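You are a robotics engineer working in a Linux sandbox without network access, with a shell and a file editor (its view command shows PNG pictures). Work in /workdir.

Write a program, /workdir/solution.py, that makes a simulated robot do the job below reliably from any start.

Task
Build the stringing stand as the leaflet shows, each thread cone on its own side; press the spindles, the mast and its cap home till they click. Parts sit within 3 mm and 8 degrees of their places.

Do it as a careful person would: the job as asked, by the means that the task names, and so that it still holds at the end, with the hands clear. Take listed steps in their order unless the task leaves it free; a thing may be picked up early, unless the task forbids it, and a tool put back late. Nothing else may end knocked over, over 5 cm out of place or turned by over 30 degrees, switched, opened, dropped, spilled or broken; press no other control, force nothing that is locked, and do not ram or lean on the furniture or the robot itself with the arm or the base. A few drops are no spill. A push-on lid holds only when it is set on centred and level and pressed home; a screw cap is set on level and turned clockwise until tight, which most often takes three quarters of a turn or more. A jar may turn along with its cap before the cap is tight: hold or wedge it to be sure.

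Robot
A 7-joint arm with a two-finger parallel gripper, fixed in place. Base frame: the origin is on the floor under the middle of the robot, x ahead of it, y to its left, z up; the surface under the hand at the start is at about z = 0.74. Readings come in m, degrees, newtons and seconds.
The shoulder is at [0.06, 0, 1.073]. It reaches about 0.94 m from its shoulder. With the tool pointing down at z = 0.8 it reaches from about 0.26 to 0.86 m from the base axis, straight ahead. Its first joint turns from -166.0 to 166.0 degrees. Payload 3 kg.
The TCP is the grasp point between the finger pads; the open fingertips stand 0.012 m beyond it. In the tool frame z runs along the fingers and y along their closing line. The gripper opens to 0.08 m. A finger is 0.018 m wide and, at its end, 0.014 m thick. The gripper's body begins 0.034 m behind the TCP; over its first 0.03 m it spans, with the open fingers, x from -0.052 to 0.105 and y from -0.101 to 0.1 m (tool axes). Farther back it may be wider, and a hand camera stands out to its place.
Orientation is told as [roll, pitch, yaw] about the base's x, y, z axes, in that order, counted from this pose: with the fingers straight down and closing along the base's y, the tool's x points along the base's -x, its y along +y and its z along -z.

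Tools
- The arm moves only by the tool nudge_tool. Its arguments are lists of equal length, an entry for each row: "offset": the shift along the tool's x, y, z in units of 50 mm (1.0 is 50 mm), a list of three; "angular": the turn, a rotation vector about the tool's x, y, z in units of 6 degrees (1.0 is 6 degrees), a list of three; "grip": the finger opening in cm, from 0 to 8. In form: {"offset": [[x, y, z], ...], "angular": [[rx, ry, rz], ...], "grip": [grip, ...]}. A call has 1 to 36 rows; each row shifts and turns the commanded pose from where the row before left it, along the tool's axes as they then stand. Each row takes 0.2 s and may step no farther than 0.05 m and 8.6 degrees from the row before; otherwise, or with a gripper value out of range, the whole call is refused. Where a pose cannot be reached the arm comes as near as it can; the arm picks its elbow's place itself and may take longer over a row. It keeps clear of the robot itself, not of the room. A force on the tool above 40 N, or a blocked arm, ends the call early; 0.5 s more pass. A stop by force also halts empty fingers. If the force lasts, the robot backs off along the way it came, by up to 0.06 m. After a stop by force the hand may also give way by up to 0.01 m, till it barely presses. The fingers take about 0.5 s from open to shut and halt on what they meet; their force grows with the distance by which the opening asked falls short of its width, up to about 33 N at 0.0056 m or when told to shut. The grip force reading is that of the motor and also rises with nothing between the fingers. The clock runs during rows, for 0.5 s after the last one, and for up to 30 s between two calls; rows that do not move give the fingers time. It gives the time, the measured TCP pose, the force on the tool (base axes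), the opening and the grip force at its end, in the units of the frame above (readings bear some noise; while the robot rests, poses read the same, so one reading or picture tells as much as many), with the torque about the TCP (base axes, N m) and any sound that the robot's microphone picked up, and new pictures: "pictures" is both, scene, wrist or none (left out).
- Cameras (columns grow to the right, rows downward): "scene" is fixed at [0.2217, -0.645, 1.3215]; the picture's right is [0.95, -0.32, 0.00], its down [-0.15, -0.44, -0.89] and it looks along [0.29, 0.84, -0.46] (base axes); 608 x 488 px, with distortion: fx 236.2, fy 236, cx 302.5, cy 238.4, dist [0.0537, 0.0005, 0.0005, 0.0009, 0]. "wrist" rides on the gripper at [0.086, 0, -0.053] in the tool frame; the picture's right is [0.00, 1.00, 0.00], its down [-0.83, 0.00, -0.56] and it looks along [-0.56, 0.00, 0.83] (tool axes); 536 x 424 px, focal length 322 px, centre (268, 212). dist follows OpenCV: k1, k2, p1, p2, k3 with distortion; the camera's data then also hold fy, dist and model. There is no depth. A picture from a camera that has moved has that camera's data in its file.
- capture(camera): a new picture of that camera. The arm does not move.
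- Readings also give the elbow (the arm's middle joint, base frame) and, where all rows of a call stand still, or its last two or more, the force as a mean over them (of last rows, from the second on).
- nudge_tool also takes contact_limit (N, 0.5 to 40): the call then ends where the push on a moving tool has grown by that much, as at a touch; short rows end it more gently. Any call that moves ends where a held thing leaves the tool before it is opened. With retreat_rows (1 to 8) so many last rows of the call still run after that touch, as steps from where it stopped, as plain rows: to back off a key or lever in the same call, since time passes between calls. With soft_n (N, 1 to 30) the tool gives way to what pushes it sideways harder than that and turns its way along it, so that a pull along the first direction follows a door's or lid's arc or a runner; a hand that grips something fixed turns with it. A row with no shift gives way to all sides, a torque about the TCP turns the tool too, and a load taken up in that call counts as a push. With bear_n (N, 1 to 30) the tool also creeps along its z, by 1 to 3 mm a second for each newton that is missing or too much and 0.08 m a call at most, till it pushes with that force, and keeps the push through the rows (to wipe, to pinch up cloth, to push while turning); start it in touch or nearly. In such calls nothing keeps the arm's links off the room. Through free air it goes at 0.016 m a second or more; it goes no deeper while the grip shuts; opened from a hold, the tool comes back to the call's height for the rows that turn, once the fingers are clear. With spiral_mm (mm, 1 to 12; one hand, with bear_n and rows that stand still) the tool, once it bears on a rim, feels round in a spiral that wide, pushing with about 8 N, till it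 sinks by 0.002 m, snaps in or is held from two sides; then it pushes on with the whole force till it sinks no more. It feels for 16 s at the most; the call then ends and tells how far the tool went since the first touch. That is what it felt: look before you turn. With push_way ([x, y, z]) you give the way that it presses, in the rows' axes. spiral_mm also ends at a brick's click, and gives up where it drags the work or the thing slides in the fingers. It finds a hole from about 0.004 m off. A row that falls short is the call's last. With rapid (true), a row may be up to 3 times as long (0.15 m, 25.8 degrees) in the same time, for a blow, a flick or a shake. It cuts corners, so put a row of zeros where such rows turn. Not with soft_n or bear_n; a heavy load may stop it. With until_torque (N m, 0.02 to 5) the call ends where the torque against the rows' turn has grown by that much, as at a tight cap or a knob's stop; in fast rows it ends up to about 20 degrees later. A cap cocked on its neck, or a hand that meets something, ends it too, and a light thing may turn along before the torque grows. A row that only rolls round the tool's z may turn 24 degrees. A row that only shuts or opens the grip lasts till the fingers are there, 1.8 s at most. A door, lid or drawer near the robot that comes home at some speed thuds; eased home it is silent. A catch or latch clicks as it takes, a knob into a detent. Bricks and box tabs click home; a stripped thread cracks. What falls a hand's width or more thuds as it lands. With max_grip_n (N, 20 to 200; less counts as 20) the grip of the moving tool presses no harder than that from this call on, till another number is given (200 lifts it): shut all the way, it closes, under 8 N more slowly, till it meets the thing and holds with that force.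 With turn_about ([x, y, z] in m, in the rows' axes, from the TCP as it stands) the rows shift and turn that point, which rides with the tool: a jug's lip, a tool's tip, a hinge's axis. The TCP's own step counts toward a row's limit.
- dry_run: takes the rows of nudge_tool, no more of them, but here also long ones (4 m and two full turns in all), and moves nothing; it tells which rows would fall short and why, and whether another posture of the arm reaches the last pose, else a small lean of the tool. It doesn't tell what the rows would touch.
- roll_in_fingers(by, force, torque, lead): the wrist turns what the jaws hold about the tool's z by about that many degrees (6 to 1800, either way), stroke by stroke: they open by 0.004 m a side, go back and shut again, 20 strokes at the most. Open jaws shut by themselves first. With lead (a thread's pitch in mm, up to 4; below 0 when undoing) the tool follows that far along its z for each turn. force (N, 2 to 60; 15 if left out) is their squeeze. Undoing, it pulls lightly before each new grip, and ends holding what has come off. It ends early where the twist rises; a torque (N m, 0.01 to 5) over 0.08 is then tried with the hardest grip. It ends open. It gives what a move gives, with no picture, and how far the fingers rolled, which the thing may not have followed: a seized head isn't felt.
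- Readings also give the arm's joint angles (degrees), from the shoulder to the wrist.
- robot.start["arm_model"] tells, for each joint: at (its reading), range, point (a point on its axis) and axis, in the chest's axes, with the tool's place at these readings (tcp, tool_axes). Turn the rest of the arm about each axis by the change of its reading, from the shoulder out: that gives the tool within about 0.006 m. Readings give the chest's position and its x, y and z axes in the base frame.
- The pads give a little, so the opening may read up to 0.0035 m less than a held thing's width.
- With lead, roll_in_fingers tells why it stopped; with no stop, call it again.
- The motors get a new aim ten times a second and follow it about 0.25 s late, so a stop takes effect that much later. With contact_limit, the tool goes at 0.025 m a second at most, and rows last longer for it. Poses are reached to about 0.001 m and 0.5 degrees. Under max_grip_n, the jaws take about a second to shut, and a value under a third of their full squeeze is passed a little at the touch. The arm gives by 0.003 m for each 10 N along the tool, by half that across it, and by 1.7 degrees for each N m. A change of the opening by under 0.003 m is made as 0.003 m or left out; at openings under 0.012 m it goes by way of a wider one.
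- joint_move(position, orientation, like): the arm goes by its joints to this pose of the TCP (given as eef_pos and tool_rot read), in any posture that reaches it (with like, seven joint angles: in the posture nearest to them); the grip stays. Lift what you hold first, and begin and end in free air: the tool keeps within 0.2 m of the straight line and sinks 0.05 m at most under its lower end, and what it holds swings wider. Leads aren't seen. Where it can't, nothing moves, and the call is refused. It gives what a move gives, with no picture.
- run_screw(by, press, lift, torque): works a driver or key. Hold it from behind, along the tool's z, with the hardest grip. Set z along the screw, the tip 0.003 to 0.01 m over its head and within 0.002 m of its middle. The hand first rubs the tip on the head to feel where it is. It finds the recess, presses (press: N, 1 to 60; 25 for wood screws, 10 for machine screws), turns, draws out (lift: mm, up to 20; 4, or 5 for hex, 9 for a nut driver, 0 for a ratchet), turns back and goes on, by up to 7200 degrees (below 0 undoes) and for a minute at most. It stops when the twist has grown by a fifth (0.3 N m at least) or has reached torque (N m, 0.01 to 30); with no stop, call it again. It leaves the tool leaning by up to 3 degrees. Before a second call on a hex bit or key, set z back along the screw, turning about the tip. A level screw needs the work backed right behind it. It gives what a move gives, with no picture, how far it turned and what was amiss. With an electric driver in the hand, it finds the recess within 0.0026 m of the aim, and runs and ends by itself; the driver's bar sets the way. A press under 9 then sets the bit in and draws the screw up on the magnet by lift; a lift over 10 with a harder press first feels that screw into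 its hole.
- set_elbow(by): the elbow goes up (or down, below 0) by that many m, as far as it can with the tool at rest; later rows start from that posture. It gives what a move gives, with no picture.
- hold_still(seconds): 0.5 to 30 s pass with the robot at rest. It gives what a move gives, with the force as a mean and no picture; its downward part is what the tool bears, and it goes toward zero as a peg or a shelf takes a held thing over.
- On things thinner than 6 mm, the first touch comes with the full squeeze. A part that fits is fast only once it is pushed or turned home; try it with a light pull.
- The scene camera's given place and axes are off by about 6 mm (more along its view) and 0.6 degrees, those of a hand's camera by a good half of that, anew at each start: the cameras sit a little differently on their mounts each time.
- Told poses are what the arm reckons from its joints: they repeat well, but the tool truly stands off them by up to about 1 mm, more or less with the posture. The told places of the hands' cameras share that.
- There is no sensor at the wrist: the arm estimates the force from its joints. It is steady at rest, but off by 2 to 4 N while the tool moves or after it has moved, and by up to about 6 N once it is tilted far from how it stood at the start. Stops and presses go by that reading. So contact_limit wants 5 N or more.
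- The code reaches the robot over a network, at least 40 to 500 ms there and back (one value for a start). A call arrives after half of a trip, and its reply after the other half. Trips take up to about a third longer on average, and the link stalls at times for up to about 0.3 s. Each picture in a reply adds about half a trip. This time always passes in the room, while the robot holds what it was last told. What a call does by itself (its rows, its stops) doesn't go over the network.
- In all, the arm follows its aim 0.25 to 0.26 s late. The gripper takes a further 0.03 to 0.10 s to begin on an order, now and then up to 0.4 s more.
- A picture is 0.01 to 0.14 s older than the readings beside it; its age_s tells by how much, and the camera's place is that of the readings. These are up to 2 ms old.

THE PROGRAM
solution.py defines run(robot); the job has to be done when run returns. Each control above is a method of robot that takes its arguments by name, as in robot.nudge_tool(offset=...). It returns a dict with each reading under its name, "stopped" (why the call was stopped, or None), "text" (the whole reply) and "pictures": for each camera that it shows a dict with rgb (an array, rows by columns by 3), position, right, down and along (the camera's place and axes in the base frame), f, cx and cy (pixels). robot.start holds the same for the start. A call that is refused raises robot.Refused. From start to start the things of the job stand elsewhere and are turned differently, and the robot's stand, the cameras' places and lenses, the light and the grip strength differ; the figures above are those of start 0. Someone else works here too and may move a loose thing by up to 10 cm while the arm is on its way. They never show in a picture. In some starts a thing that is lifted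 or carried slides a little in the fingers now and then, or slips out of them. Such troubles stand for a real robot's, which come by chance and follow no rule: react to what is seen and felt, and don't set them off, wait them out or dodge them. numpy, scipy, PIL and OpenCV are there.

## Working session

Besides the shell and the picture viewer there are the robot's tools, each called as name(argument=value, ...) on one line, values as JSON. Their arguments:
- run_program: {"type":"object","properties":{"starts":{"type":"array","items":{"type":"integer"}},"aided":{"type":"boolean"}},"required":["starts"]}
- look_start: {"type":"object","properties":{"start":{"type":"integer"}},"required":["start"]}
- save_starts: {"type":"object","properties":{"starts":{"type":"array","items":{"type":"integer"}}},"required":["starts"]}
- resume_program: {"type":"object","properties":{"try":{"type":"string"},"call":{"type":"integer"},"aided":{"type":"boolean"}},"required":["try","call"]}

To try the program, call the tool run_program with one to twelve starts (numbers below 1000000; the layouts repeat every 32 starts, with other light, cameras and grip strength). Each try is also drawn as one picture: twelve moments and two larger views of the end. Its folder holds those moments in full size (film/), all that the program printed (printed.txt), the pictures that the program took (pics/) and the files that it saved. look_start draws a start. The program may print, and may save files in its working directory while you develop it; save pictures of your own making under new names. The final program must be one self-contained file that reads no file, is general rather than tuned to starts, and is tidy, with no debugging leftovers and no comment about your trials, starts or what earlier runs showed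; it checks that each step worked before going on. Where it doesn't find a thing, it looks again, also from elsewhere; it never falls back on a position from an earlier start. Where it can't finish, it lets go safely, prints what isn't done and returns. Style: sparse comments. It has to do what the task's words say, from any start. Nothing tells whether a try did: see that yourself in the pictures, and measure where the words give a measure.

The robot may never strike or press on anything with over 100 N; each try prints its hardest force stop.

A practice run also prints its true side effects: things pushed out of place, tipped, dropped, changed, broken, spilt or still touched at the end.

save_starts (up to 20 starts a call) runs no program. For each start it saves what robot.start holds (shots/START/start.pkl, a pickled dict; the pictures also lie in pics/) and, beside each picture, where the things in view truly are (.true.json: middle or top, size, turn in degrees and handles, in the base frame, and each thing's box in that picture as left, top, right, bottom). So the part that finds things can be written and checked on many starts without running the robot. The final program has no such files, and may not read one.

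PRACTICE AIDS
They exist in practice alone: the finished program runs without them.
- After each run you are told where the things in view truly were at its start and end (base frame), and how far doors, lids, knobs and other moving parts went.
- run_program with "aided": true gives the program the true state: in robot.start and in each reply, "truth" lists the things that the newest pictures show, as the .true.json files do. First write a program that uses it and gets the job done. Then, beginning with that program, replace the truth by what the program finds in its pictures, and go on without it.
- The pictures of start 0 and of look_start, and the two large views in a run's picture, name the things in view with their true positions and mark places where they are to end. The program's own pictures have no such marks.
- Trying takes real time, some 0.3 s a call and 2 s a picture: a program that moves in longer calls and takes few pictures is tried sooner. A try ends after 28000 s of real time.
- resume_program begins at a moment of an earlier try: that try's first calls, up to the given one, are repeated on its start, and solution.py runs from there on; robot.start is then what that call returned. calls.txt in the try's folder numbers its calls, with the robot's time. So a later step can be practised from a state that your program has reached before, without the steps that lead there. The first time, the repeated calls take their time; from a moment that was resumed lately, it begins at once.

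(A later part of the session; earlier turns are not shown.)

```bash
cd /workdir && cat src/70_job*
```

```text
# ---------------------------------------------------------------- the job

CRUISE = 0.135
ATTEMPTS = 8
BY_FEEL = {"step": 0.005, "contact_limit": 8}
# Offsets along and across the camera's line of sight at which a part is tried in turn.
PECKS = 0.0012 * np.array([(0, 0), (0, 0), (1, 0), (-1, 0), (0, 1), (0, -1), (2, 0), (-2, 0),
                           (1, 1), (-1, -1), (1, -1), (-1, 1), (3, 0), (-3, 0)])


def overlook(r, degrees, z=1.15, pitch=15, yaw=0):
    return np.array([*polar(r, degrees, z), degrees + yaw, pitch])


def lookouts(point):
    """Poses from which the camera sees a spot, from three sides."""
    r = np.clip(radius(point), 0.48, 0.68)
    return [overlook(r - 0.06, bearing(point), 1.13)] + [overlook(r, bearing(point), 1.1, 15, yaw) for yaw in (80, -60)]


def close_ups(point, obstacles):
    """Poses as close over a spot as the things leave room for, from up to three sides."""
    poses = []
    for yaw in (0, 80, -60, 160):
        stack = np.array([overlook(min(radius(point), 0.76), bearing(point), point[2] + up, 15, yaw) for up in (0.13, 0.19, 0.25)])
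        poses += list(stack[strain(stack, 0.04, 0.08, obstacles) < 6][:1])
    return poses[:3]


def sweep(middle):
    """Poses from which the camera sees the table; the first three cover most of it."""
    return [overlook(0.48, middle + by) for by in (-27, 27, 0)] + [
        overlook(r, middle + by, 1.12, pitch)
        for r, by, pitch in ((0.42, 0, 25), (0.42, 30, 25), (0.42, -25, 25), (0.66, -20, 10), (0.66, 20, 10), (0.5, 45, 15))]


class Job:
    def __init__(self, robot):
        self.arm = Arm(robot)
        self.bench = Bench(self.arm)
        self.mounted = {}
        self.faults = {step.name: "not begun" for step in STEPS}
        self.taken_from = None

    @property
    def held(self):
        return next(iter(self.bench.on(self.arm)), None)

    @property
    def base(self):
        return self.bench.of("base")[0]

    # ---- moving and looking

    def travel(self, goal):
        """Goes briskly through free air, and by feel where it is tight or the hand comes down on something."""
        arm, part = self.arm, self.held
        balls, obstacles = hand_balls(max(arm.opening, arm.grip)), self.bench.others(part)
        if part:
            balls = np.vstack([balls, thing_balls(part.shape, part.place)])
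        route = [arm.pose, *plan_route(arm.pose, goal, balls, obstacles, CRUISE)]
        low = goal[2] < 1.04 and apart(route[-2], goal) < 0.04
        if low:
            route.insert(-1, goal + (route[-2] - goal) * 0.05 / max(np.linalg.norm(route[-2][:3] - goal[:3]), 0.05))
        legs = [(margins([a, b], balls, obstacles)[1] < 0.008 or low and b is goal, b) for a, b in zip(route, route[1:])]
        for by_feel, group in groupby(legs, key=lambda leg: leg[0]):
            if not arm.move(*[pose for _, pose in group], **(BY_FEEL if by_feel else {})):
                raise Trouble("the arm was stopped on its way")

    def views_from(self, poses):
        """Yields a picture from each of the poses that the arm can get to."""
        for pose in poses:
            try:
                self.travel(pose)
            except Slipped:
                raise
            except Trouble:
                continue
            yield self.bench.look()

    def survey(self):
        """Finds the base, gauges the camera on it, and finds the other things."""
        bench, here = self.bench, bearing(self.arm.position)
        scouting = [overlook(0.5, here)] + [overlook(0.5, here, pitch=5, yaw=yaw) for yaw in (65, -65)]
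        scouting += [overlook(r, here + by) for r, by in ((0.44, 0), (0.46, 25), (0.46, -25), (0.64, 0))]
        for glimpse in self.views_from(2 * scouting):
            bench.things, bench.table = [], table_colour([glimpse])
            base = bench.locate([glimpse], "base", [])
            if base is None:
                continue
            poses = sweep(bearing(base[:3, 3]))
            views = list(self.views_from(poses[:3]))
            bench.table = table_colour([glimpse, *views])
            base = bench.locate(views, "base", [])
            if base is None:
                continue
            r = np.clip(radius(base[:3, 3]), 0.5, 0.66)
            close = self.views_from(overlook(r + out, bearing(base[:3, 3]), 1.05, pitch, yaw)
                                    for out, pitch, yaw in ((-0.02, 20, 0), (0, 20, 85), (0.04, 12, 165)))
            if not bench.calibrate([views[-1], *close], base):
                continue
            for view in views:
                view.remount(bench.mount)
            bench.take_stock(views)
            further = self.views_from(poses[3:] + poses[:3])
            while bench.missing() and (view := next(further, None)):
                bench.take_stock([view])
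            if bench.missing():
                raise Trouble("not in sight: " + ", ".join(bench.missing()))
            return bench.fence()
        raise Trouble("the base is not in sight")

    def glance(self, view, but):
        """Brings the places of the other loose things up to date."""
        for thing in self.bench.on(None):
            if thing is not but and not thing.fell and self.bench.check(view, thing) is False:
                self.bench.find_again(view, thing, nearby=True)

    def review(self, thing):
        """Looks at a loose thing and its neighbours; if it is gone, looks round about and then all over the table."""
        bench = self.bench
        poses = [] if thing.fell else lookouts(thing.middle) + sweep(bench.ahead)
        for count, view in enumerate(self.views_from(poses)):
            self.glance(view, thing)
            if bench.check(view, thing) or bench.find_again(view, thing, nearby=count == 0):
                return
        if thing.kind not in RESTS or not self.retrace(thing):
            raise Lost(f"the {thing.kind} is not to be seen")

    def retrace(self, part):
        """Finds a part that may lie any way up and on other things: first where it was last, then all over the table."""
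        bench, last = self.bench, part.pose
        spots = polar(*lattice((0.45, 0.72), bench.ahead + np.array([-33, -11, 11, 33]), TABLE).T)
        guesses = [last] + [self.base.pose @ step.place for step in STEPS if step.kind == part.kind]
        part.fell, self.arm.grip = True, 0.08
        for spot in [part.middle, *sorted(spots, key=lambda spot: apart(spot, part.middle))]:
            far = list(self.views_from(lookouts(spot)))
            for view in far[:1]:
                self.glance(view, part)
            if bench.find_fallen(far, part, bench.sightings(far, part, spot, 0.18) + guesses):
                near = list(self.views_from(close_ups(part.middle, bench.others())))
                if bench.tell_ends(near, far, part):
                    return True
                part.place = last
        return False

    # ---- taking and putting down

    def take_hold(self, part, grasp):
        arm, bench, before = self.arm, self.bench, part.pose
        part.missed = part.fell
        rise, opening = rise_over(part.shape, before, grasp), held_by(tool_at(grasp), part.kind, before)[1]
        gap = margins([raised(grasp, rise), grasp], hand_balls(opening), bench.others(part))[1]
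        arm.grip = min(opening + np.clip(2 * gap - SPARE, 0, 0.01), 0.08)
        self.travel(raised(grasp, rise))
        support, T = bench.fit_near(bench.look(), part)
        if support < (0.18 if part.fell else 0.25):
            raise Trouble("it is not where it was")
        grasp = carried(grasp, T @ inverse(before))
        arm.move(raised(grasp, rise - 0.012), raised(grasp, 0.002), step=0.005, contact_limit=6)
        if arm.position[2] > grasp[2] + 0.005:
            raise Trouble("the fingers met something")
        arm.shift(grasp[:3] - arm.position)
        # A thin part that lies flat is taken as low as the fingertips get.
        if part.kind not in WANTED and tilt_of(T) > 45 and not arm.shift(-UP * 0.005, rows=5, contact_limit=5):
            arm.shift(UP * 0.001)
        arm.set_grip(0)
        if abs(arm.opening - GRIPS[part.kind].width) > 0.003:
            raise Trouble("the grip missed")
        self.taken_from = T
        part.gripped = part.place = held_by(arm.tool, part.kind, T)[0]
        part.carrier, part.fell, part.missed, arm.least_opening = arm, False, False, arm.opening - 0.004

    def pick(self, part, grasp):
        """Takes a part and lifts it clear, also off a spindle that it has fallen onto."""
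        self.take_hold(part, grasp)
        tops = [apply(host.pose, host.shape.high)[2] for host in self.bench.on(self.base) if apart(host.middle, part.middle) < 0.01]
        lift = max([0, *(top - part.pose[2, 3] for top in tops)]) + 0.03
        self.arm.shift(UP * lift, rows=round(lift / 0.0075))

    def release(self, part, place, carrier, back=0.0):
        arm = self.arm
        arm.least_opening = 0.0
        arm.set_grip(GRIPS[part.kind].width + SPARE)
        part.place, part.carrier = place, carrier
        aside = arm.pose - [*arm.tool[:3, 2] * back, 0, 0]
        arm.move(aside, raised(aside, rise_over(part.shape, part.pose, aside)), step=0.01)

    def put_down(self, part, planned=None):
        """Sets a held part on the table. Unless it is sure to stand as planned, it counts as fallen."""
        arm, bench, others = self.arm, self.bench, self.bench.others(part)
        bench.fit_held(bench.look(), part)
        for T in chain([] if planned is None else [planned], layings(part, others, self.base, bench.ahead)):
            cost, pose = best_placing(part.kind, part.place, T, 2 * HOVER, others)
            if cost < np.inf:
                self.travel(raised(pose, HOVER))
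                bench.fit_held(bench.look(), part)
                pose = placing(part.place, T, pose[3])
                arm.move(raised(pose, 0.012), raised(pose, -0.004), step=0.002, contact_limit=5)
                if arm.position[2] > pose[2] + 0.01:
                    raise Awry("it met something over the table")
                self.release(part, T, None, back=0.02)
                part.fell = bool(T is not planned or tilt_of(T) > 0 or part.kind not in WANTED)
                return
        raise Trouble("no room to put it down")

    def drag(self, part):
        """Draws a part out of a corner, or over from its edge, with the fingertips on it. False if they can't get there."""
        arm, plan = self.arm, drag_plan(part, self.bench.others(part))
        if plan:
            arm.grip, part.fell, part.missed = 0.0, True, False
            self.travel(raised(plan[0], HOVER))
            arm.move(raised(plan[0], -0.015), step=0.003, contact_limit=5)
            arm.shift(plan[1], rows=10, bear_n=5)
            arm.shift(UP * HOVER, rows=4)
        return bool(plan)

    def relay(self, part):
        """Moves or turns a part so that the hand gets at it well. False if the hand can't take it as things stand."""
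        others = self.bench.others(part)
        options = list(grasp_options(part, others, anywhere=True))
        for T in layings(part, others, self.base, self.bench.ahead) if options else ():
            cost, grasp = best_transfer(part, options, T, 2 * HOVER, others)
            if cost < np.inf:
                self.pick(part, grasp)
                self.put_down(part, T)
                return True
        return False

    def unblock(self, part):
        """Moves away a loose part that keeps the hand from this one. False if that wouldn't help."""
        def within_reach(*gone):
            return any(grasp_options(part, self.bench.others(part, *gone), anywhere=True))

        loose = [other for other in self.bench.on(None) if other.kind in RESTS and other is not part]
        if within_reach() or not within_reach(*loose):
            return False
        loose.sort(key=lambda other: (not within_reach(other), apart(other.middle, part.middle)))
        return any(self.relay(other) for other in loose)

    def slide_base(self, lasting):
        """The base is too heavy for the fingers, so it stays on the table."""
        base = self.base
        self.review(base)
        slide = base_slide(base, self.bench.others(base), lasting)
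        if slide is None:
            return False
        self.take_hold(base, slide[0])
        try:
            # A slight upward pull keeps the hand from pressing the base onto the table.
            self.arm.move(raised(self.arm.pose, 0.003), raised(slide[1], 0.003), step=0.004, contact_limit=28)
        finally:
            self.release(base, standing(*base.pose[:2, 3], yaw_of(base.pose)), None)
        self.review(base)
        return True

    def make_room(self, step):
        """Moves early what has fallen in the growing stand's way, or what the stand would put out of reach."""
        bench, base = self.bench, self.base
        lasting = models(bench.of("leaflet") + bench.of("block")) + bench.walls
        for _ in range(3):
            if bench.on(base) or cup_reaches(base.pose, lasting) or not self.slide_base(lasting):
                break
        for index, later in enumerate(STEPS):
            for part in bench.on(None) if later.name in self.faults and later.kind != step.kind else ():
                stand = lasting + stand_at(base.pose, STEPS[:index])
                if part.kind == later.kind and (part.fell or not any(grasp_options(part, stand))):
                    self.review(part)
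                    if not any(grasp_options(part, stand)) or room_around(part.shape, part.pose, stand) < 0.005:
                        self.relay(part)

    def choose(self, step):
        """The part for a step and the grasp that gets it there, or None for the grasp."""
        target = frame(UP * step.drop) @ self.base.pose @ step.place
        plans = []
        for part in self.bench.of(step.kind):
            if part.carrier is not self.base:
                others = self.bench.others(part)
                options = grasp_options(part, others) if tilt_of(part.pose) < 25 else ()
                cost, grasp = best_transfer(part, options, target, step.entry - step.drop + HOVER, others)
                plans.append((cost, part, grasp))
        return min(plans, key=lambda plan: (not plan[1].fell, plan[0]))[1:]

    def fetch(self, step):
        self.make_room(step)
        for _ in range(5):
            part = self.choose(step)[0]
            self.review(part.carrier or part)
            part, grasp = self.choose(step)
            if part.missed and self.drag(part):
                continue
            if grasp is not None:
                self.pick(part, grasp)
                return part
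            if not (self.relay(part) or self.unblock(part) or self.drag(part)):
                break
        raise Trouble("the hand can't get at it")

    # ---- mounting

    def sight(self, part, step):
        """Measures the part in the fingers and its place on the base in one picture. Gives that place."""
        bench, base = self.bench, self.base
        view = bench.look()
        bench.fit_held(view, part)
        T = bench.fit_base(view)
        if T is None:
            raise Trouble("the base is not where it was")
        base.place = standing(*T[:2, 3], yaw_of(T))
        target = base.pose @ step.place
        for host in bench.on(base):
            if host.kind in ("spindle", "mast") and apart(host.place[:3, 3], step.place[:3, 3]) < 0.01:
                support, found = refine(view, host.kind, T @ host.place, bench.others(host), slack=0.001)
                if support > 0.3:
                    target[:2, 3] = found[:2, 3]
        return target

    def steer(self, part, spot, pace=1.0, **options):
        """Shifts the held part's foot to a spot, by that many metres a row at most."""
        way = spot - part.pose[:3, 3]
        return self.arm.shift(way, rows=int(np.linalg.norm(way) / pace) + 1, **options)

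    def line_up(self, part, step):
        """Brings the held part upright just over its place."""
        arm, rise = self.arm, step.entry - step.drop + HOVER
        target = self.base.pose @ step.place
        for _ in range(2):
            cost, pose = best_placing(part.kind, part.place, frame(UP * step.drop) @ target, rise, self.bench.others(part))
            if cost == np.inf:
                raise Awry("it can't be brought there as it is held")
            self.travel(raised(pose, rise))
            target = self.sight(part, step)
            if abs(placing(part.place, target, 0)[4] - pose[4]) < 4:
                break
        yaw = pose[3] + (wrap(aligned_yaw(part.place, target) - pose[3], PERIOD[part.kind]) if part.kind in PERIOD else 0)
        arm.move(raised(placing(part.place, target, yaw), step.entry + 0.01), step=0.005, contact_limit=6)
        self.steer(part, target[:3, 3] + UP * (step.entry + 0.005))

    def insert(self, part, step):
        last = step.drop + 0.0015 * step.clicks
        for peck in PECKS:
            spot = self.sight(part, step)[:3, 3] + turn("z", self.arm.pose[3])[:, :2] @ peck
            height = part.pose[2, 3] - spot[2]
            for _ in range(3):
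                if apart(part.pose[:3, 3], spot) > 0.0004:
                    height = max(height - 0.001, step.entry + 0.002)
                    self.steer(part, spot + UP * height)
            halfway = max(step.entry - 0.006, last)
            if self.steer(part, spot + UP * halfway, 0.0015, contact_limit=5):
                self.steer(part, spot + UP * last, 0.003, contact_limit=6)
            height = part.pose[2, 3] - spot[2]
            if height < last + min((step.entry - last) / 2, 0.006):
                return
            self.arm.shift(UP * max(step.entry + 0.005 - height, 0.005), rows=3)
        raise Awry("it doesn't go in")

    def press(self):
        """Presses the held part down till it clicks, with a fresh grip if it slides in the fingers."""
        arm, top = self.arm, self.arm.position[2]
        for _ in range(3):
            while "snap" not in arm.sounds and arm.force[2] < 33 and arm.position[2] > top - 0.008:
                if not arm.shift(-UP * 0.002, rows=2):
                    break
            arm.shift(UP * 0.0004 * max(arm.force[2], 0))
            if "snap" in arm.sounds:
                return True
            arm.set_grip(arm.opening + 0.006)
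            arm.move(np.array([*arm.position[:2], top, *arm.pose[3:]]))
            arm.set_grip(0)
        return False

    def shows(self, view, part):
        """Whether a picture shows a mounted part at its place; None if it can't tell."""
        others = self.bench.others(part)
        if len(outline(view, part.shape, part.pose, others)[0]) < 25:
            return None
        support, T = refine(view, part.kind, part.pose, others, slack=0.002)
        return bool(support > 0.2 and apart(T[:3, 3], part.pose[:3, 3]) < 0.005)

    def mount(self, step):
        bench = self.bench
        if self.held:
            self.review(self.base)
        part = self.held or self.fetch(step)
        self.line_up(part, step)
        self.arm.sounds = ""
        self.insert(part, step)
        clicked = not step.clicks or self.press()
        self.release(part, step.place, self.base)
        if not self.shows(bench.look(), part) and not any(self.shows(view, part) for view in self.views_from(lookouts(part.middle))):
            part.place, part.carrier, part.fell = standing(*part.pose[:2, 3]), None, True
            raise Trouble("it is not at its place")
        self.mounted[step.name] = part
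        self.faults.pop(step.name)
        if not clicked:
            self.faults[step.name] = "no click was heard"

    def recover(self, trouble, step):
        """Gets the hand clear after a trouble; a part that is still held well may stay in it."""
        arm, part = self.arm, self.held
        last = part and part.pose
        if not part and arm.grip == 0:
            arm.set_grip(arm.opening + 0.015)
        arm.move(raised(arm.pose, np.clip(TABLE + 0.3 - arm.pose[2], 0.002, 0.05)), step=0.01)
        if part and arm.opening < 0.004:
            near = apart(self.taken_from[:3, 3], last[:3, 3]) < 0.02
            part.place = self.taken_from if near else standing(*apply(last, part.shape.middle)[:2], yaw_of(last))
            part.carrier, part.fell = None, True
        elif part and (isinstance(trouble, (Slipped, Awry)) or part.kind != step.kind):
            self.put_down(part)

    def carry_out(self, step):
        trouble = None
        for _ in range(ATTEMPTS):
            try:
                if trouble:
                    self.recover(trouble, step)
                return self.mount(step)
            except Trouble as new:
                trouble = new
                self.faults[step.name] = str(trouble)
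                if isinstance(trouble, Lost):
                    break
        raise trouble

    def inspect(self):
        """Looks the stand over from several sides till each part that the cones don't cover has been seen."""
        unseen = {name: part for name, part in self.mounted.items() if part.kind not in ("spindle", "seat")}
        r, degrees = np.clip(radius(self.base.middle), 0.52, 0.68), bearing(self.base.middle)
        for view in self.views_from(lookouts(self.base.middle) + [overlook(r, degrees, 1.1, 0, yaw) for yaw in (0, 160)]):
            self.bench.check(view, self.base)
            unseen = {name: part for name, part in unseen.items() if not self.shows(view, part)}
            if not unseen:
                break
        self.faults.update({name: "not seen at its place in the end" for name in unseen})

    def stand_back(self):
        """Puts down whatever is still held and takes the hand up."""
        arm = self.arm
        arm.least_opening = 0.0
        if self.held:
            try:
                self.put_down(self.held)
            except Trouble:
                arm.move(raised(arm.pose, TABLE + 0.015 - arm.pose[2]), step=0.005, contact_limit=6)
                arm.set_grip(arm.opening + 0.015)
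        if arm.pose[2] < 1.05:
            arm.move(raised(arm.pose, 1.05 - arm.pose[2]), step=0.02, contact_limit=10)


def run(robot):
    job = Job(robot)
    try:
        job.survey()
        for step in STEPS:
            job.carry_out(step)
        job.inspect()
    except (Trouble, robot.Refused) as trouble:
        print("Stopped:", trouble)
        job.stand_back()
    for name, fault in job.faults.items():
        print(f"Not done: {name} ({fault})")
    if not job.faults:
        print("The stand is built.")
```

```bash
cd /workdir && cat dev/wrap.py dev/dropper.py dev/lg.sh mk.sh dev/ov.py; ls; ls tries 2>/dev/null | tail -15
```

```text
# ---- development tracing
import pickle, time, sys, traceback
np.set_printoptions(precision=4, suppress=True, linewidth=200)
LOG = open("log.txt", "w")
STATE = dict(n=0, job=None, depth=0, pics=0)
def log(*a): print("  " * STATE["depth"] + " ".join(map(str, a)), file=LOG, flush=True)
def short(x):
    if isinstance(x, Thing): return x.kind + short(x.pose)
    if isinstance(x, Step): return x.name
    if isinstance(x, View): return f"view{getattr(x, 'n', '')}"
    if isinstance(x, np.ndarray) and x.shape == (4, 4): return "[%.4f %.4f %.4f y%.1f t%.1f]" % (*x[:3, 3], yaw_of(x), tilt_of(x))
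    if isinstance(x, np.ndarray) and x.shape == (5,): return "(%.4f %.4f %.4f y%.1f p%.1f)" % tuple(x)
    if isinstance(x, (float, np.floating)): return "%.4g" % x
    if isinstance(x, (tuple, list)): return "(" + " ".join(map(short, x[:6])) + ")"
    if isinstance(x, Shape): return "."
    return str(x)[:60]
def trace(cls, name, enter=True):
    if not hasattr(cls, name): return
    f = getattr(cls, name)
    def g(self, *a, **k):
        head = name + " " + " ".join(short(x) for x in a if not (isinstance(x, list) and x and isinstance(x[0], tuple)))
        if enter:
            log(">", head); STATE["depth"] += 1
        try:
            r = f(self, *a, **k)
        except Trouble as e:
            if not getattr(e, "told", 0): log("!! Trouble", name, e); print(f"#{STATE['n']} {name}: {e}"); e.told = 1
            raise
        finally:
            if enter: STATE["depth"] -= 1
        if name == "check" and r is not False: pass
        elif not enter: log(head, "->", short(r), "s%.2f" % STATE.get("support", 0))
        elif r is not None: log("<", short(r))
        return r
    setattr(cls, name, g)
for n, v in list(vars(Job).items()):
    if callable(v) and not n.startswith("_") and n not in ("views_from", "steer"): trace(Job, n, n not in ("shows", "choose"))
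for n, v in list(vars(Bench).items()):
    if callable(v) and not n.startswith("_") and n not in ("of", "on", "others", "missing", "look", "judge", "colour", "agreement", "sightings"): trace(Bench, n, False)
_fe = fit_edges
def fit_edges(*a, **k):
    r = _fe(*a, **k); STATE["support"] = r[1]; return r
class Spy:
    def __init__(s, r): s.r, s.start, s.Refused = r, r.start, r.Refused
    def __getattr__(s, name):
        def g(**k):
            o = getattr(s.r, name)(**k); STATE["n"] += 1
            if name != "capture":
                heard = [l for l in o["text"].splitlines() if l.startswith("heard") or "out of reach" in l]
                log(f"#{STATE['n']} t{o['time_s']} x{len(k.get('grip', []))} {o['eef_pos']} {o['tool_rot']} F{o['ft_force']} w{o['gripper_width']} j3={o['joint angles'][2]} j5={o['joint angles'][4]}", str(o["stopped"] or "")[:90], *heard)
            return o
        return g
_look = Bench.look
def look(self):
    v = _look(self); v.n = STATE["n"]; STATE["pics"] += 1
    pickle.dump(dict(rgb=v.rgb.astype(np.uint8), told=v.told, f=v.f, centre=v.centre, tool=v.tool, opening=v.opening, mount=self.mount, table=self.table,
                     things=[(t.kind, t.place, -1 if t.carrier is None else -2 if t.carrier is self.arm else self.things.index(t.carrier)) for t in self.things]), open(f"v{v.n}.pkl", "wb"))
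    return v
Bench.look = look
_run = run
def run(robot):
    t0, c0 = time.time(), time.process_time()
    try:
        _run(Spy(robot))
    except Exception:
        log(traceback.format_exc()); print(traceback.format_exc().splitlines()[-1])
    print(f"{STATE['n']} calls {STATE['pics']} pics {time.time() - t0:.0f}s cpu {time.process_time() - c0:.0f}s")


# ---- development: lets parts fall on their way
_line_up = Job.line_up
DROP = {}
def line_up(self, part, step):
    arm = self.arm
    if not DROP:
        DROP["rng"] = rng = np.random.default_rng(int(abs(arm.robot.start["pictures"]["scene"]["rgb"].astype(float).sum())) % 100003)
        DROP["steps"] = {STEPS[i].name for i in rng.choice(10, 3, replace=False, p=np.array([2, 2, 1, 1, 1, 1, 3, 1.5, 1.5, 1.5]) / 15.5)}
    rng = DROP["rng"]
    if step.name in DROP["steps"]:
        DROP["steps"].remove(step.name)
        rise = step.entry - step.drop + HOVER
        cost, pose = best_placing(part.kind, part.place, frame(UP * step.drop) @ self.base.pose @ step.place, rise, self.bench.others(part))
        balls = np.vstack([hand_balls(arm.opening), thing_balls(part.shape, part.place)])
        route = [arm.pose, *plan_route(arm.pose, raised(pose, rise + .03), balls, self.bench.others(part), CRUISE)]
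        poses = np.vstack([between(a, b, .04) for a, b in zip(route, route[1:]) if np.abs(a - b).max() > 1e-6])
        n = max(1, int(len(poses) * rng.uniform(.25, .8)))
        lean = rng.choice([0, 20, -20])
        poses[:n + 3, 4] += lean * np.minimum(np.arange(1, len(poses[:n + 3]) + 1) / max(n, 5), 1)
        arm.follow(poses[:n])
        least, arm.least_opening, arm.grip = arm.least_opening, 0, min(.08, GRIPS[part.kind].width + .012)
        print(f"#{STATE['n']} DROP {part.kind} {lean}"); log("DROP", short(part))
        arm.follow(poses[n:n + 3])
        arm.least_opening, arm.grip = least, 0
        arm.move(raised(arm.pose, .02), step=.004)
    return _line_up(self, part, step)
Job.line_up = line_up
#!/bin/sh
# lg.sh run from to : condensed log
awk -v a=$2 -v b=$3 '{ if (match($0,/#[0-9]+ t/)) n=substr($0,RSTART+1,RLENGTH-3)+0; if (n>=a && n<=b) print }' runs/$1/log.txt | grep -v " colour \| agreement \| sightings \| check \| locate \|> glance\|find_fallen\|> travel\|^ *< True" | awk '!( /#[0-9]+ t/ && /w0.0(8|79)/ && !/stopped|heard/ )' | sed 's/^ *//; s/ j3=.* j5=[-0-9.]*//; s/the force on the tool//' | cut -c1-${4:-170}
cd /workdir; cat src/*.py "$@" > solution.py; python3 -c "import ast;ast.parse(open('/workdir/solution.py').read())"
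exec(open('/workdir/dev/lib.py').read())
ims=[]
for a in sys.argv[1:]:
    run,n=a.split(':'); v,b=logged(run,n); ims.append(overlay(v,b.others(),2 if len(sys.argv)<6 else 1))
sheet(ims,cols=2 if len(ims)<5 else 3)
dev
mk.sh
pics
runs
shots
solution.py
src
start0
tmp
```

```bash
cd /workdir && dev/lg.sh 025_start89 100 330 170 | head -150
```

```text
#100 t204.2 x12 [0.1555, 0.7701, 0.7942] [0.1, 20.1, -162.8] F[-2.1, 0.4, -0.6] w0.0784 
fit_near view101 seat[0.1559 0.7714 0.7400 y-0.0 t0.0] -> (0.04669 [0.1456 0.7713 0.7400 y-0.0 t0.0]) s0.05
!! Trouble take_hold it is not where it was
> recover it is not where it was seat for the violet cone
#102 t206.2 x6 [0.1558, 0.7703, 0.8444] [0.1, 20.1, -162.8] F[-0.6, -0.2, 0.1] w0.0784 
> mount seat for the violet cone
> fetch seat for the violet cone
> make_room seat for the violet cone
choose seat for the violet cone -> (seat[0.1559 0.7714 0.7400 y-0.0 t0.0] (0.1559 0.7714 0.7565 y196.9 p20.0)) s0.05
> review seat[0.1559 0.7714 0.7400 y-0.0 t0.0]
#103 t212.2 x20 [0.137, 0.6154, 1.1298] [0.4, 15.0, 82.6] F[-0.4, 0.5, -0.7] w0.0784 
find_again view104 seat[0.1559 0.7714 0.7400 y-0.0 t0.0] -> True s0.73
choose seat for the violet cone -> (seat[0.1933 0.6805 0.7400 y-0.0 t0.0] (0.1933 0.6805 0.7565 y144.9 p20.0)) s0.73
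> pick seat[0.1933 0.6805 0.7400 y-0.0 t0.0] (0.1933 0.6805 0.7565 y144.9 p20.0)
> take_hold seat[0.1933 0.6805 0.7400 y-0.0 t0.0] (0.1933 0.6805 0.7565 y144.9 p20.0)
#105 t216.8 x12 [0.1941, 0.6803, 0.8449] [0.1, 20.3, 144.9] F[-1.7, 0.7, -1.0] w0.0784 
#106 t219.8 x12 [0.1935, 0.6808, 0.794] [0.0, 19.8, 144.9] F[0.2, 1.3, 0.0] w0.0784 
fit_near view107 seat[0.1933 0.6805 0.7400 y-0.0 t0.0] -> (0.4828 [0.1951 0.6801 0.7400 y0.0 t0.0]) s0.48
#108 t222.4 x9 [0.1952, 0.6806, 0.7589] [0.0, 19.8, 144.9] F[-2.1, 0.7, 0.1] w0.0784 
#109 t223.1 x1 [0.1945, 0.6795, 0.7561] [0.0, 19.8, 144.9] F[-0.7, 0.8, 0.3] w0.0784 
#110 t224.8 x2 [0.195, 0.6796, 0.7562] [0.1, 20.2, 144.9] F[0.5, 0.6, 0.2] w0.0542 
#111 t226.2 x4 [0.1952, 0.6791, 0.7858] [0.1, 20.2, 144.9] F[-1.1, -0.1, 1.3] w0.0542 
< seat[0.1950 0.6792 0.7696 y-0.0 t0.1]
#112 t229.1 x11 [0.4064, 0.5603, 0.916] [0.0, 39.8, 108.2] F[-0.9, 1.9, 0.5] w0.0542 
DROP seat[0.4080 0.5553 0.9007 y-35.0 t19.6]
#113 t231.1 x3 [0.4793, 0.4899, 0.9218] [-0.5, 40.4, 92.1] F[0.1, 0.9, -0.6] w0.0683  heard: thud
#114 t233.6 x6 [0.4799, 0.4884, 0.9413] [0.1, 40.3, 92.2] F[0.7, 1.1, -0.2] w0.0 
!! Trouble mount it slipped in the fingers
> recover it slipped in the fingers seat for the violet cone
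#115 t235.4 x6 [0.4803, 0.4876, 0.9919] [0.1, 40.3, 92.3] F[0.2, 0.7, -1.9] w0.0 
> mount seat for the violet cone
> fetch seat for the violet cone
> make_room seat for the violet cone
choose seat for the violet cone -> (seat[0.4800 0.4867 0.7400 y-51.0 t0.0] None) s0.48
> review seat[0.4800 0.4867 0.7400 y-51.0 t0.0]
> retrace seat[0.4800 0.4867 0.7400 y-51.0 t0.0]
tell_ends (view124 view127 view130) (view117 view119 view121) seat[0.4402 0.5095 0.7681 y-45.5 t2.7] -> False s0.15
tell_ends (view145 view148 view151) (view138 view140 view142) seat[0.2899 0.6025 0.7499 y-0.6 t6.8] -> True s0.11
choose seat for the violet cone -> (seat[0.2909 0.6012 0.7502 y-2.1 t0.4] (0.2909 0.6011 0.7657 y111.0 p10.0)) s0.11
> pick seat[0.2909 0.6012 0.7502 y-2.1 t0.4] (0.2909 0.6011 0.7657 y111.0 p10.0)
> take_hold seat[0.2909 0.6012 0.7502 y-2.1 t0.4] (0.2909 0.6011 0.7657 y111.0 p10.0)
fit_near view154 seat[0.2909 0.6012 0.7502 y-2.1 t0.4] -> (0.5134 [0.2914 0.6010 0.7502 y-2.1 t0.4]) s0.51
#157 t333.1 x2 [0.2912, 0.6016, 0.7656] [0.0, 9.8, 111.4] F[1.1, -0.3, -0.7] w0.0542 
#158 t334.5 x4 [0.2909, 0.6011, 0.7963] [0.1, 9.8, 111.4] F[-0.1, 1.0, -1.2] w0.0542 
< seat[0.2911 0.6005 0.7809 y-2.1 t0.3]
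> line_up seat[0.2911 0.6005 0.7809 y-2.1 t0.3] seat for the violet cone
#159 t337.6 x12 [0.5363, 0.4107, 0.8996] [-0.1, 10.1, 76.5] F[-1.1, 1.6, -0.9] w0.0542 
#160 t338.4 x1 [0.5371, 0.4113, 0.8975] [-0.2, 10.2, 76.5] F[-1.1, 1.2, -2.2] w0.0542 
> sight seat[0.5370 0.4106 0.8821 y-37.0 t0.2] seat for the violet cone
fit_held view161 seat[0.5370 0.4106 0.8821 y-37.0 t0.2] -> 0.4187 s0.42
fit_base view161 -> [0.4753 0.4457 0.7399 y-45.6 t0.0] s0.63
< [0.5386 0.4096 0.7660 y-45.6 t0.0]
#162 t341.1 x5 [0.5386, 0.4097, 0.8772] [0.1, 10.6, 77.0] F[-0.7, 1.2, -1.5] w0.0542 
#163 t341.9 x1 [0.5385, 0.4097, 0.8728] [0.1, 10.6, 77.0] F[0.7, 0.4, -0.3] w0.0542 
> insert seat[0.5385 0.4096 0.8573 y-36.5 t0.2] seat for the violet cone
> sight seat[0.5385 0.4096 0.8573 y-36.5 t0.2] seat for the violet cone
fit_held view164 seat[0.5385 0.4096 0.8573 y-36.5 t0.2] -> 0.4081 s0.41
fit_base view164 -> [0.4753 0.4456 0.7396 y-45.6 t0.0] s0.61
< [0.5386 0.4095 0.7660 y-45.6 t0.0]
#165 t345.3 x8 [0.5387, 0.4094, 0.8614] [0.1, 10.6, 77.0] F[-0.4, 0.6, -0.7] w0.0542 
#166 t348.5 x13 [0.5389, 0.4091, 0.825] [0.0, 10.5, 77.0] F[1.9, 2.3, 0.8] w0.0542 
> release seat[0.5388 0.4090 0.8094 y-36.4 t0.2] [0.0700 0.0200 0.0260 y0.0 t0.0] base[0.4753 0.4456 0.7400 y-45.6 t0.0]
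#167 t349.6 x2 [0.5389, 0.4089, 0.8245] [0.0, 10.5, 77.0] F[-0.3, -0.4, 1.2] w0.0682 
#168 t351.2 x5 [0.5384, 0.4086, 0.8627] [0.0, 10.4, 77.0] F[-0.9, 0.4, -0.7] w0.0682 
shows view169 seat[0.5386 0.4096 0.7660 y-45.6 t0.0] -> False s0.18
#170 t353.7 x8 [0.4931, 0.3708, 1.1307] [0.1, 14.9, 40.5] F[-1.5, 1.5, -1.4] w0.0682 
shows view171 seat[0.5386 0.4096 0.7660 y-45.6 t0.0] -> True s0.34
> carry_out lime cone
> mount lime cone
> fetch lime cone
> make_room lime cone
choose lime cone -> (lime[0.2555 0.5317 0.7400 y-0.0 t0.0] (0.2555 0.5317 0.8310 y87.8 p15.0)) s0.34
> review lime[0.2555 0.5317 0.7400 y-0.0 t0.0]
#172 t356.9 x8 [0.2353, 0.4758, 1.1298] [0.0, 15.4, 69.8] F[0.5, 0.3, -0.4] w0.0682 
choose lime cone -> (lime[0.2552 0.5315 0.7400 y-0.0 t0.0] (0.2552 0.5315 0.8310 y87.8 p15.0)) s0.66
> pick lime[0.2552 0.5315 0.7400 y-0.0 t0.0] (0.2552 0.5315 0.8310 y87.8 p15.0)
> take_hold lime[0.2552 0.5315 0.7400 y-0.0 t0.0] (0.2552 0.5315 0.8310 y87.8 p15.0)
#174 t360.2 x7 [0.2555, 0.5331, 0.8879] [0.2, 14.9, 88.1] F[-1.0, 1.7, 0.2] w0.0682 
#175 t361.0 x1 [0.255, 0.5312, 0.8874] [0.1, 14.8, 87.4] F[0.4, -1.2, -0.6] w0.0682 
fit_near view176 lime[0.2552 0.5315 0.7400 y-0.0 t0.0] -> (0.4931 [0.2561 0.5304 0.7400 y-0.0 t0.0]) s0.49
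#177 t364.5 x13 [0.2569, 0.5305, 0.8326] [-0.3, 15.2, 87.9] F[0.8, 1.4, -1.1] w0.0682 
#178 t365.4 x1 [0.2559, 0.5297, 0.8304] [-0.2, 15.2, 87.9] F[-0.3, 0.6, -1.3] w0.0682 
#179 t366.5 x2 [0.2559, 0.5296, 0.8304] [-0.2, 15.2, 87.9] F[1.4, -0.2, 0.2] w0.0461 
#180 t368.0 x4 [0.2554, 0.53, 0.8606] [-0.2, 15.2, 87.9] F[-1.9, 0.7, -1.7] w0.0461 
< lime[0.2557 0.5307 0.7702 y-0.0 t0.2]
> line_up lime[0.2557 0.5307 0.7702 y-0.0 t0.2] lime cone
#181 t370.8 x10 [0.4385, 0.5085, 0.9728] [0.1, 14.8, 71.4] F[0.1, 1.1, -1.3] w0.0461 
#182 t371.5 x1 [0.4383, 0.5098, 0.973] [-0.2, 15.6, 71.3] F[-2.7, 1.4, -0.7] w0.0461 
> sight lime[0.4386 0.5098 0.8826 y-16.6 t0.4] lime cone
fit_held view183 lime[0.4386 0.5098 0.8826 y-16.6 t0.4] -> 0.6684 s0.67
fit_base view183 -> [0.4748 0.4457 0.7390 y-45.6 t0.0] s0.56
< [0.4402 0.5097 0.7770 y-45.6 t0.0]
#184 t374.1 x5 [0.4405, 0.509, 0.9527] [0.0, 14.9, 71.4] F[-1.2, 0.2, -1.4] w0.0461 
#185 t374.9 x1 [0.4406, 0.5087, 0.9469] [0.0, 14.9, 71.4] F[0.6, 1.3, 0.9] w0.0461 
> insert lime[0.4402 0.5097 0.8564 y-16.7 t0.4] lime cone
> sight lime[0.4402 0.5097 0.8564 y-16.7 t0.4] lime cone
fit_held view186 lime[0.4402 0.5097 0.8564 y-16.7 t0.4] -> 0.6621 s0.66
fit_base view186 -> [0.4747 0.4457 0.7389 y-45.6 t0.0] s0.55
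< [0.4401 0.5098 0.7770 y-45.6 t0.0]
#187 t378.0 x7 [0.4407, 0.5088, 0.9375] [0.0, 14.9, 71.4] F[-1.1, 0.5, -0.3] w0.0461 
#188 t383.3 x24 [0.4403, 0.5085, 0.8675] [0.0, 14.9, 71.4] F[0.2, 1.2, -3.5] w0.0461 
> release lime[0.4398 0.5094 0.7769 y-16.7 t0.4] [-0.0700 0.0200 0.0370 y0.0 t0.0] base[0.4747 0.4457 0.7400 y-45.6 t0.0]
#189 t384.3 x2 [0.4403, 0.5086, 0.8676] [0.0, 14.9, 71.4] F[0.1, 1.2, -2.5] w0.058 
#190 t386.3 x7 [0.4401, 0.5075, 0.9242] [0.0, 14.9, 71.5] F[0.5, -0.1, -0.3] w0.058 
shows view191 lime[0.4401 0.5098 0.7770 y-45.6 t0.0] -> True s0.53
> carry_out violet cone
> mount violet cone
> fetch violet cone
> make_room violet cone
choose violet cone -> (violet[0.2886 0.7199 0.7400 y0.0 t0.0] (0.2886 0.7199 0.8310 y156.4 p15.0)) s0.53
> review violet[0.2886 0.7199 0.7400 y0.0 t0.0]
#192 t389.8 x9 [0.2484, 0.591, 1.1295] [-0.1, 14.9, 72.2] F[-0.9, 2.8, -0.4] w0.058 
choose violet cone -> (violet[0.2885 0.7194 0.7400 y0.0 t0.0] (0.2885 0.7194 0.8310 y156.4 p15.0)) s0.58
> pick violet[0.2885 0.7194 0.7400 y0.0 t0.0] (0.2885 0.7194 0.8310 y156.4 p15.0)
> take_hold violet[0.2885 0.7194 0.7400 y0.0 t0.0] (0.2885 0.7194 0.8310 y156.4 p15.0)
#194 t394.0 x13 [0.2868, 0.7193, 0.8882] [0.3, 15.2, 156.9] F[-1.0, -0.7, 0.0] w0.068 
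#195 t394.8 x1 [0.2887, 0.7196, 0.8864] [0.0, 14.7, 156.1] F[-0.8, 1.9, 0.6] w0.068 
fit_near view196 violet[0.2885 0.7194 0.7400 y0.0 t0.0] -> (0.5316 [0.2898 0.7186 0.7400 y0.0 t0.0]) s0.53
#197 t398.3 x13 [0.2903, 0.7181, 0.8332] [0.1, 15.0, 156.5] F[0.1, 0.6, 0.7] w0.068 
#198 t399.0 x1 [0.2895, 0.7186, 0.8308] [0.2, 15.0, 156.5] F[1.0, 0.6, 0.8] w0.068 
#199 t400.2 x2 [0.2895, 0.7187, 0.831] [0.2, 15.0, 156.5] F[0.5, 1.3, 0.5] w0.0457 
#200 t401.5 x4 [0.2898, 0.7186, 0.8604] [0.2, 15.0, 156.5] F[0.7, 1.2, -1.4] w0.0457 
< violet[0.2900 0.7182 0.7694 y-0.0 t0.2]
> line_up violet[0.2900 0.7182 0.7694 y-0.0 t0.2] violet cone
#201 t407.0 x19 [0.5363, 0.4102, 0.9734] [-0.1, 14.9, 88.8] F[0.3, -0.1, -2.0] w0.0457 
#202 t408.5 x1 [0.5365, 0.4101, 0.9726] [-0.1, 14.9, 88.8] F[0.5, 0.0, -1.9] w0.0457 
> sight violet[0.5366 0.4099 0.8816 y-67.6 t0.1] violet cone
fit_held view203 violet[0.5366 0.4099 0.8816 y-67.6 t0.1] -> 0.6226 s0.62
fit_base view203 -> [0.4754 0.4459 0.7404 y-45.6 t0.0] s0.56
< [0.5386 0.4099 0.7770 y-45.6 t0.0]
#204 t411.1 x5 [0.5383, 0.4104, 0.9536] [-0.1, 14.9, 88.3] F[0.9, 0.5, -0.9] w0.0457 
#205 t411.9 x1 [0.5384, 0.4104, 0.949] [-0.2, 14.9, 88.3] F[1.0, -0.2, -1.9] w0.0457 
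> insert violet[0.5391 0.4103 0.8576 y-68.1 t0.5] violet cone
> sight violet[0.5391 0.4103 0.8576 y-68.1 t0.5] violet cone
fit_held view206 violet[0.5391 0.4103 0.8576 y-68.1 t0.5] -> 0.6285 s0.63
fit_base view206 -> [0.4755 0.4459 0.7402 y-45.6 t0.0] s0.58
< [0.5387 0.4099 0.7770 y-45.6 t0.0]
#207 t413.9 x1 [0.538, 0.4099, 0.9478] [-0.1, 14.9, 88.3] F[0.8, 0.8, -2.1] w0.0457 
#208 t415.8 x7 [0.5383, 0.4096, 0.9373] [-0.1, 14.9, 88.3] F[0.4, 1.4, -0.8] w0.0457 
#209 t420.9 x23 [0.5391, 0.4104, 0.8793] [-0.1, 14.9, 88.3] F[-0.2, 1.9, 0.1] w0.0457 stopped in row 22:  changed by as much as was asked; the commanded po
#210 t422.0 x3 [0.5386, 0.4098, 0.9475] [0.1, 15.1, 88.4] F[-0.5, 1.2, -3.2] w0.0457 
> sight violet[0.5386 0.4094 0.8561 y-68.0 t0.1] violet cone
fit_held view211 violet[0.5386 0.4094 0.8561 y-68.0 t0.1] -> 0.6409 s0.64
fit_base view211 -> [0.4752 0.4459 0.7402 y-45.6 t0.0] s0.58
< [0.5384 0.4099 0.7770 y-45.6 t0.0]
#212 t423.9 x1 [0.5388, 0.4113, 0.9471] [0.1, 15.1, 88.4] F[0.3, 1.3, -1.4] w0.0457 
#213 t424.7 x1 [0.5384, 0.4097, 0.9451] [0.1, 15.0, 88.4] F[-1.4, 1.8, -1.1] w0.0457 
#214 t425.4 x1 [0.5383, 0.4111, 0.9459] [0.1, 15.1, 88.4] F[-1.7, 1.4, -1.7] w0.0457 
#215 t427.2 x6 [0.5381, 0.4108, 0.9371] [0.1, 15.1, 88.4] F[0.0, 1.2, -1.0] w0.0457 
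#216 t432.1 x23 [0.5381, 0.4105, 0.879] [0.1, 15.1, 88.4] F[-0.3, -0.6, 0.9] w0.0457 stopped in row 22:  changed by as much as was asked; the commanded po
```

```bash
cd /workdir && cat dev/lib.py; python3 dev/ov.py 025_start89:145 025_start89:148 025_start89:151 025_start89:171
```

```text
import pickle,sys,glob,time
for f in sorted(glob.glob('/workdir/src/*.py')): exec(compile(open(f).read(),f,'exec'))
def survey(s):
    d=pickle.load(open(sorted(glob.glob(f'/workdir/runs/*_start{s}/survey.pkl'))[-1],'rb'))
    return [View(x['pic'],x['tool'],x['opening'],np.zeros(6)) for x in d['shots']],d['truth']
NAMES={'stringing stand base':'base','cone seat':'seat','lime thread cone':'lime','violet thread cone':'violet','thread guide arm':'arm','small bead cup':'cup','cone spindle':'spindle','square mast':'mast','mast cap':'cap','spindle block':'block','stringing stand leaflet':'leaflet'}
def true_things(truth):
    return [(NAMES[t['name']],standing(*t['centre'][:2],t['yaw'],t['foot_top_z'][0])@frame((0,-.0965*('leaflet' in t['name']),0))) for t in truth if t['name'] in NAMES]
def draw(items,size=490):
    ims=[]
    for view,shape,T,bl in items:
        P,n=outline(view,shape,T,bl); u=view.project(apply(T,P))
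        if len(u)==0: u=view.project(apply(T,shape.points))
        lo,hi=u.min(0),u.max(0); c=(lo+hi)/2; k=min(8,size/((hi-lo).max()+16))
        Mx=np.array([[k,0,size/2-k*c[0]],[0,k,size/2-k*c[1]]]); im=cv2.warpAffine((255*(view.rgb[:,:,::-1]/255)**.7).astype(np.uint8),Mx,(size,size),flags=cv2.INTER_CUBIC)
        for q in u@Mx[:,:2].T+Mx[:,2]: cv2.circle(im,(int(q[0]*16),int(q[1]*16)),14,(0,0,255),-1,cv2.LINE_AA,4)
        ims.append(im[::-1,::-1])
    return ims
def sheet(ims,out='/workdir/tmp/a.png',cols=4):
    ims=list(ims); cols=min(cols,len(ims))
    while len(ims)%cols: ims.append(ims[0]*0)
    cv2.imwrite(out,np.vstack([np.hstack(ims[i:i+cols]) for i in range(0,len(ims),cols)]))
class FakeArm:
    pass
def logged(run,n):
    """The view and the bench as they were at call n of a run."""
    d=pickle.load(open(glob.glob(f'/workdir/runs/{run}*/v{n}.pkl')[0] if '/' not in run else f'{run}/v{n}.pkl','rb'))
    R=d['told'][:3,:3]
    v=View(dict(rgb=d['rgb'],right=R[:,0],down=R[:,1],along=R[:,2],position=d['told'][:3,3],f=d['f'],cx=d['centre'][0]+.5,cy=d['centre'][1]+.5),d['tool'],d['opening'],d['mount'])
    a=FakeArm(); a.frame=a.tool=d['tool']; a.opening=d['opening']
    b=Bench(a); b.mount=d['mount']; b.table=d['table']
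    b.things=[Thing(k,T) for k,T,c in d['things']]
    for t,(k,T,c) in zip(b.things,d['things']): t.carrier=None if c==-1 else a if c==-2 else b.things[c]
    if not b.missing(): b.fence()
    return v,b
def overlay(v,items,k=2,flip=True):
    im=cv2.resize((255*(v.rgb[:,:,::-1]/255)**.7).astype(np.uint8),None,fx=k,fy=k,interpolation=cv2.INTER_CUBIC)
    for shape,T in items:
        if shape is WALL: continue
        P,n=outline(v,shape,T,items,step=4)
        for q in (v.project(apply(T,P))+.5)*k-.5: cv2.circle(im,(int(q[0]*16),int(q[1]*16)),14,(0,0,255),-1,cv2.LINE_AA,4)
    return np.ascontiguousarray(im[::-1,::-1]) if flip else im
```

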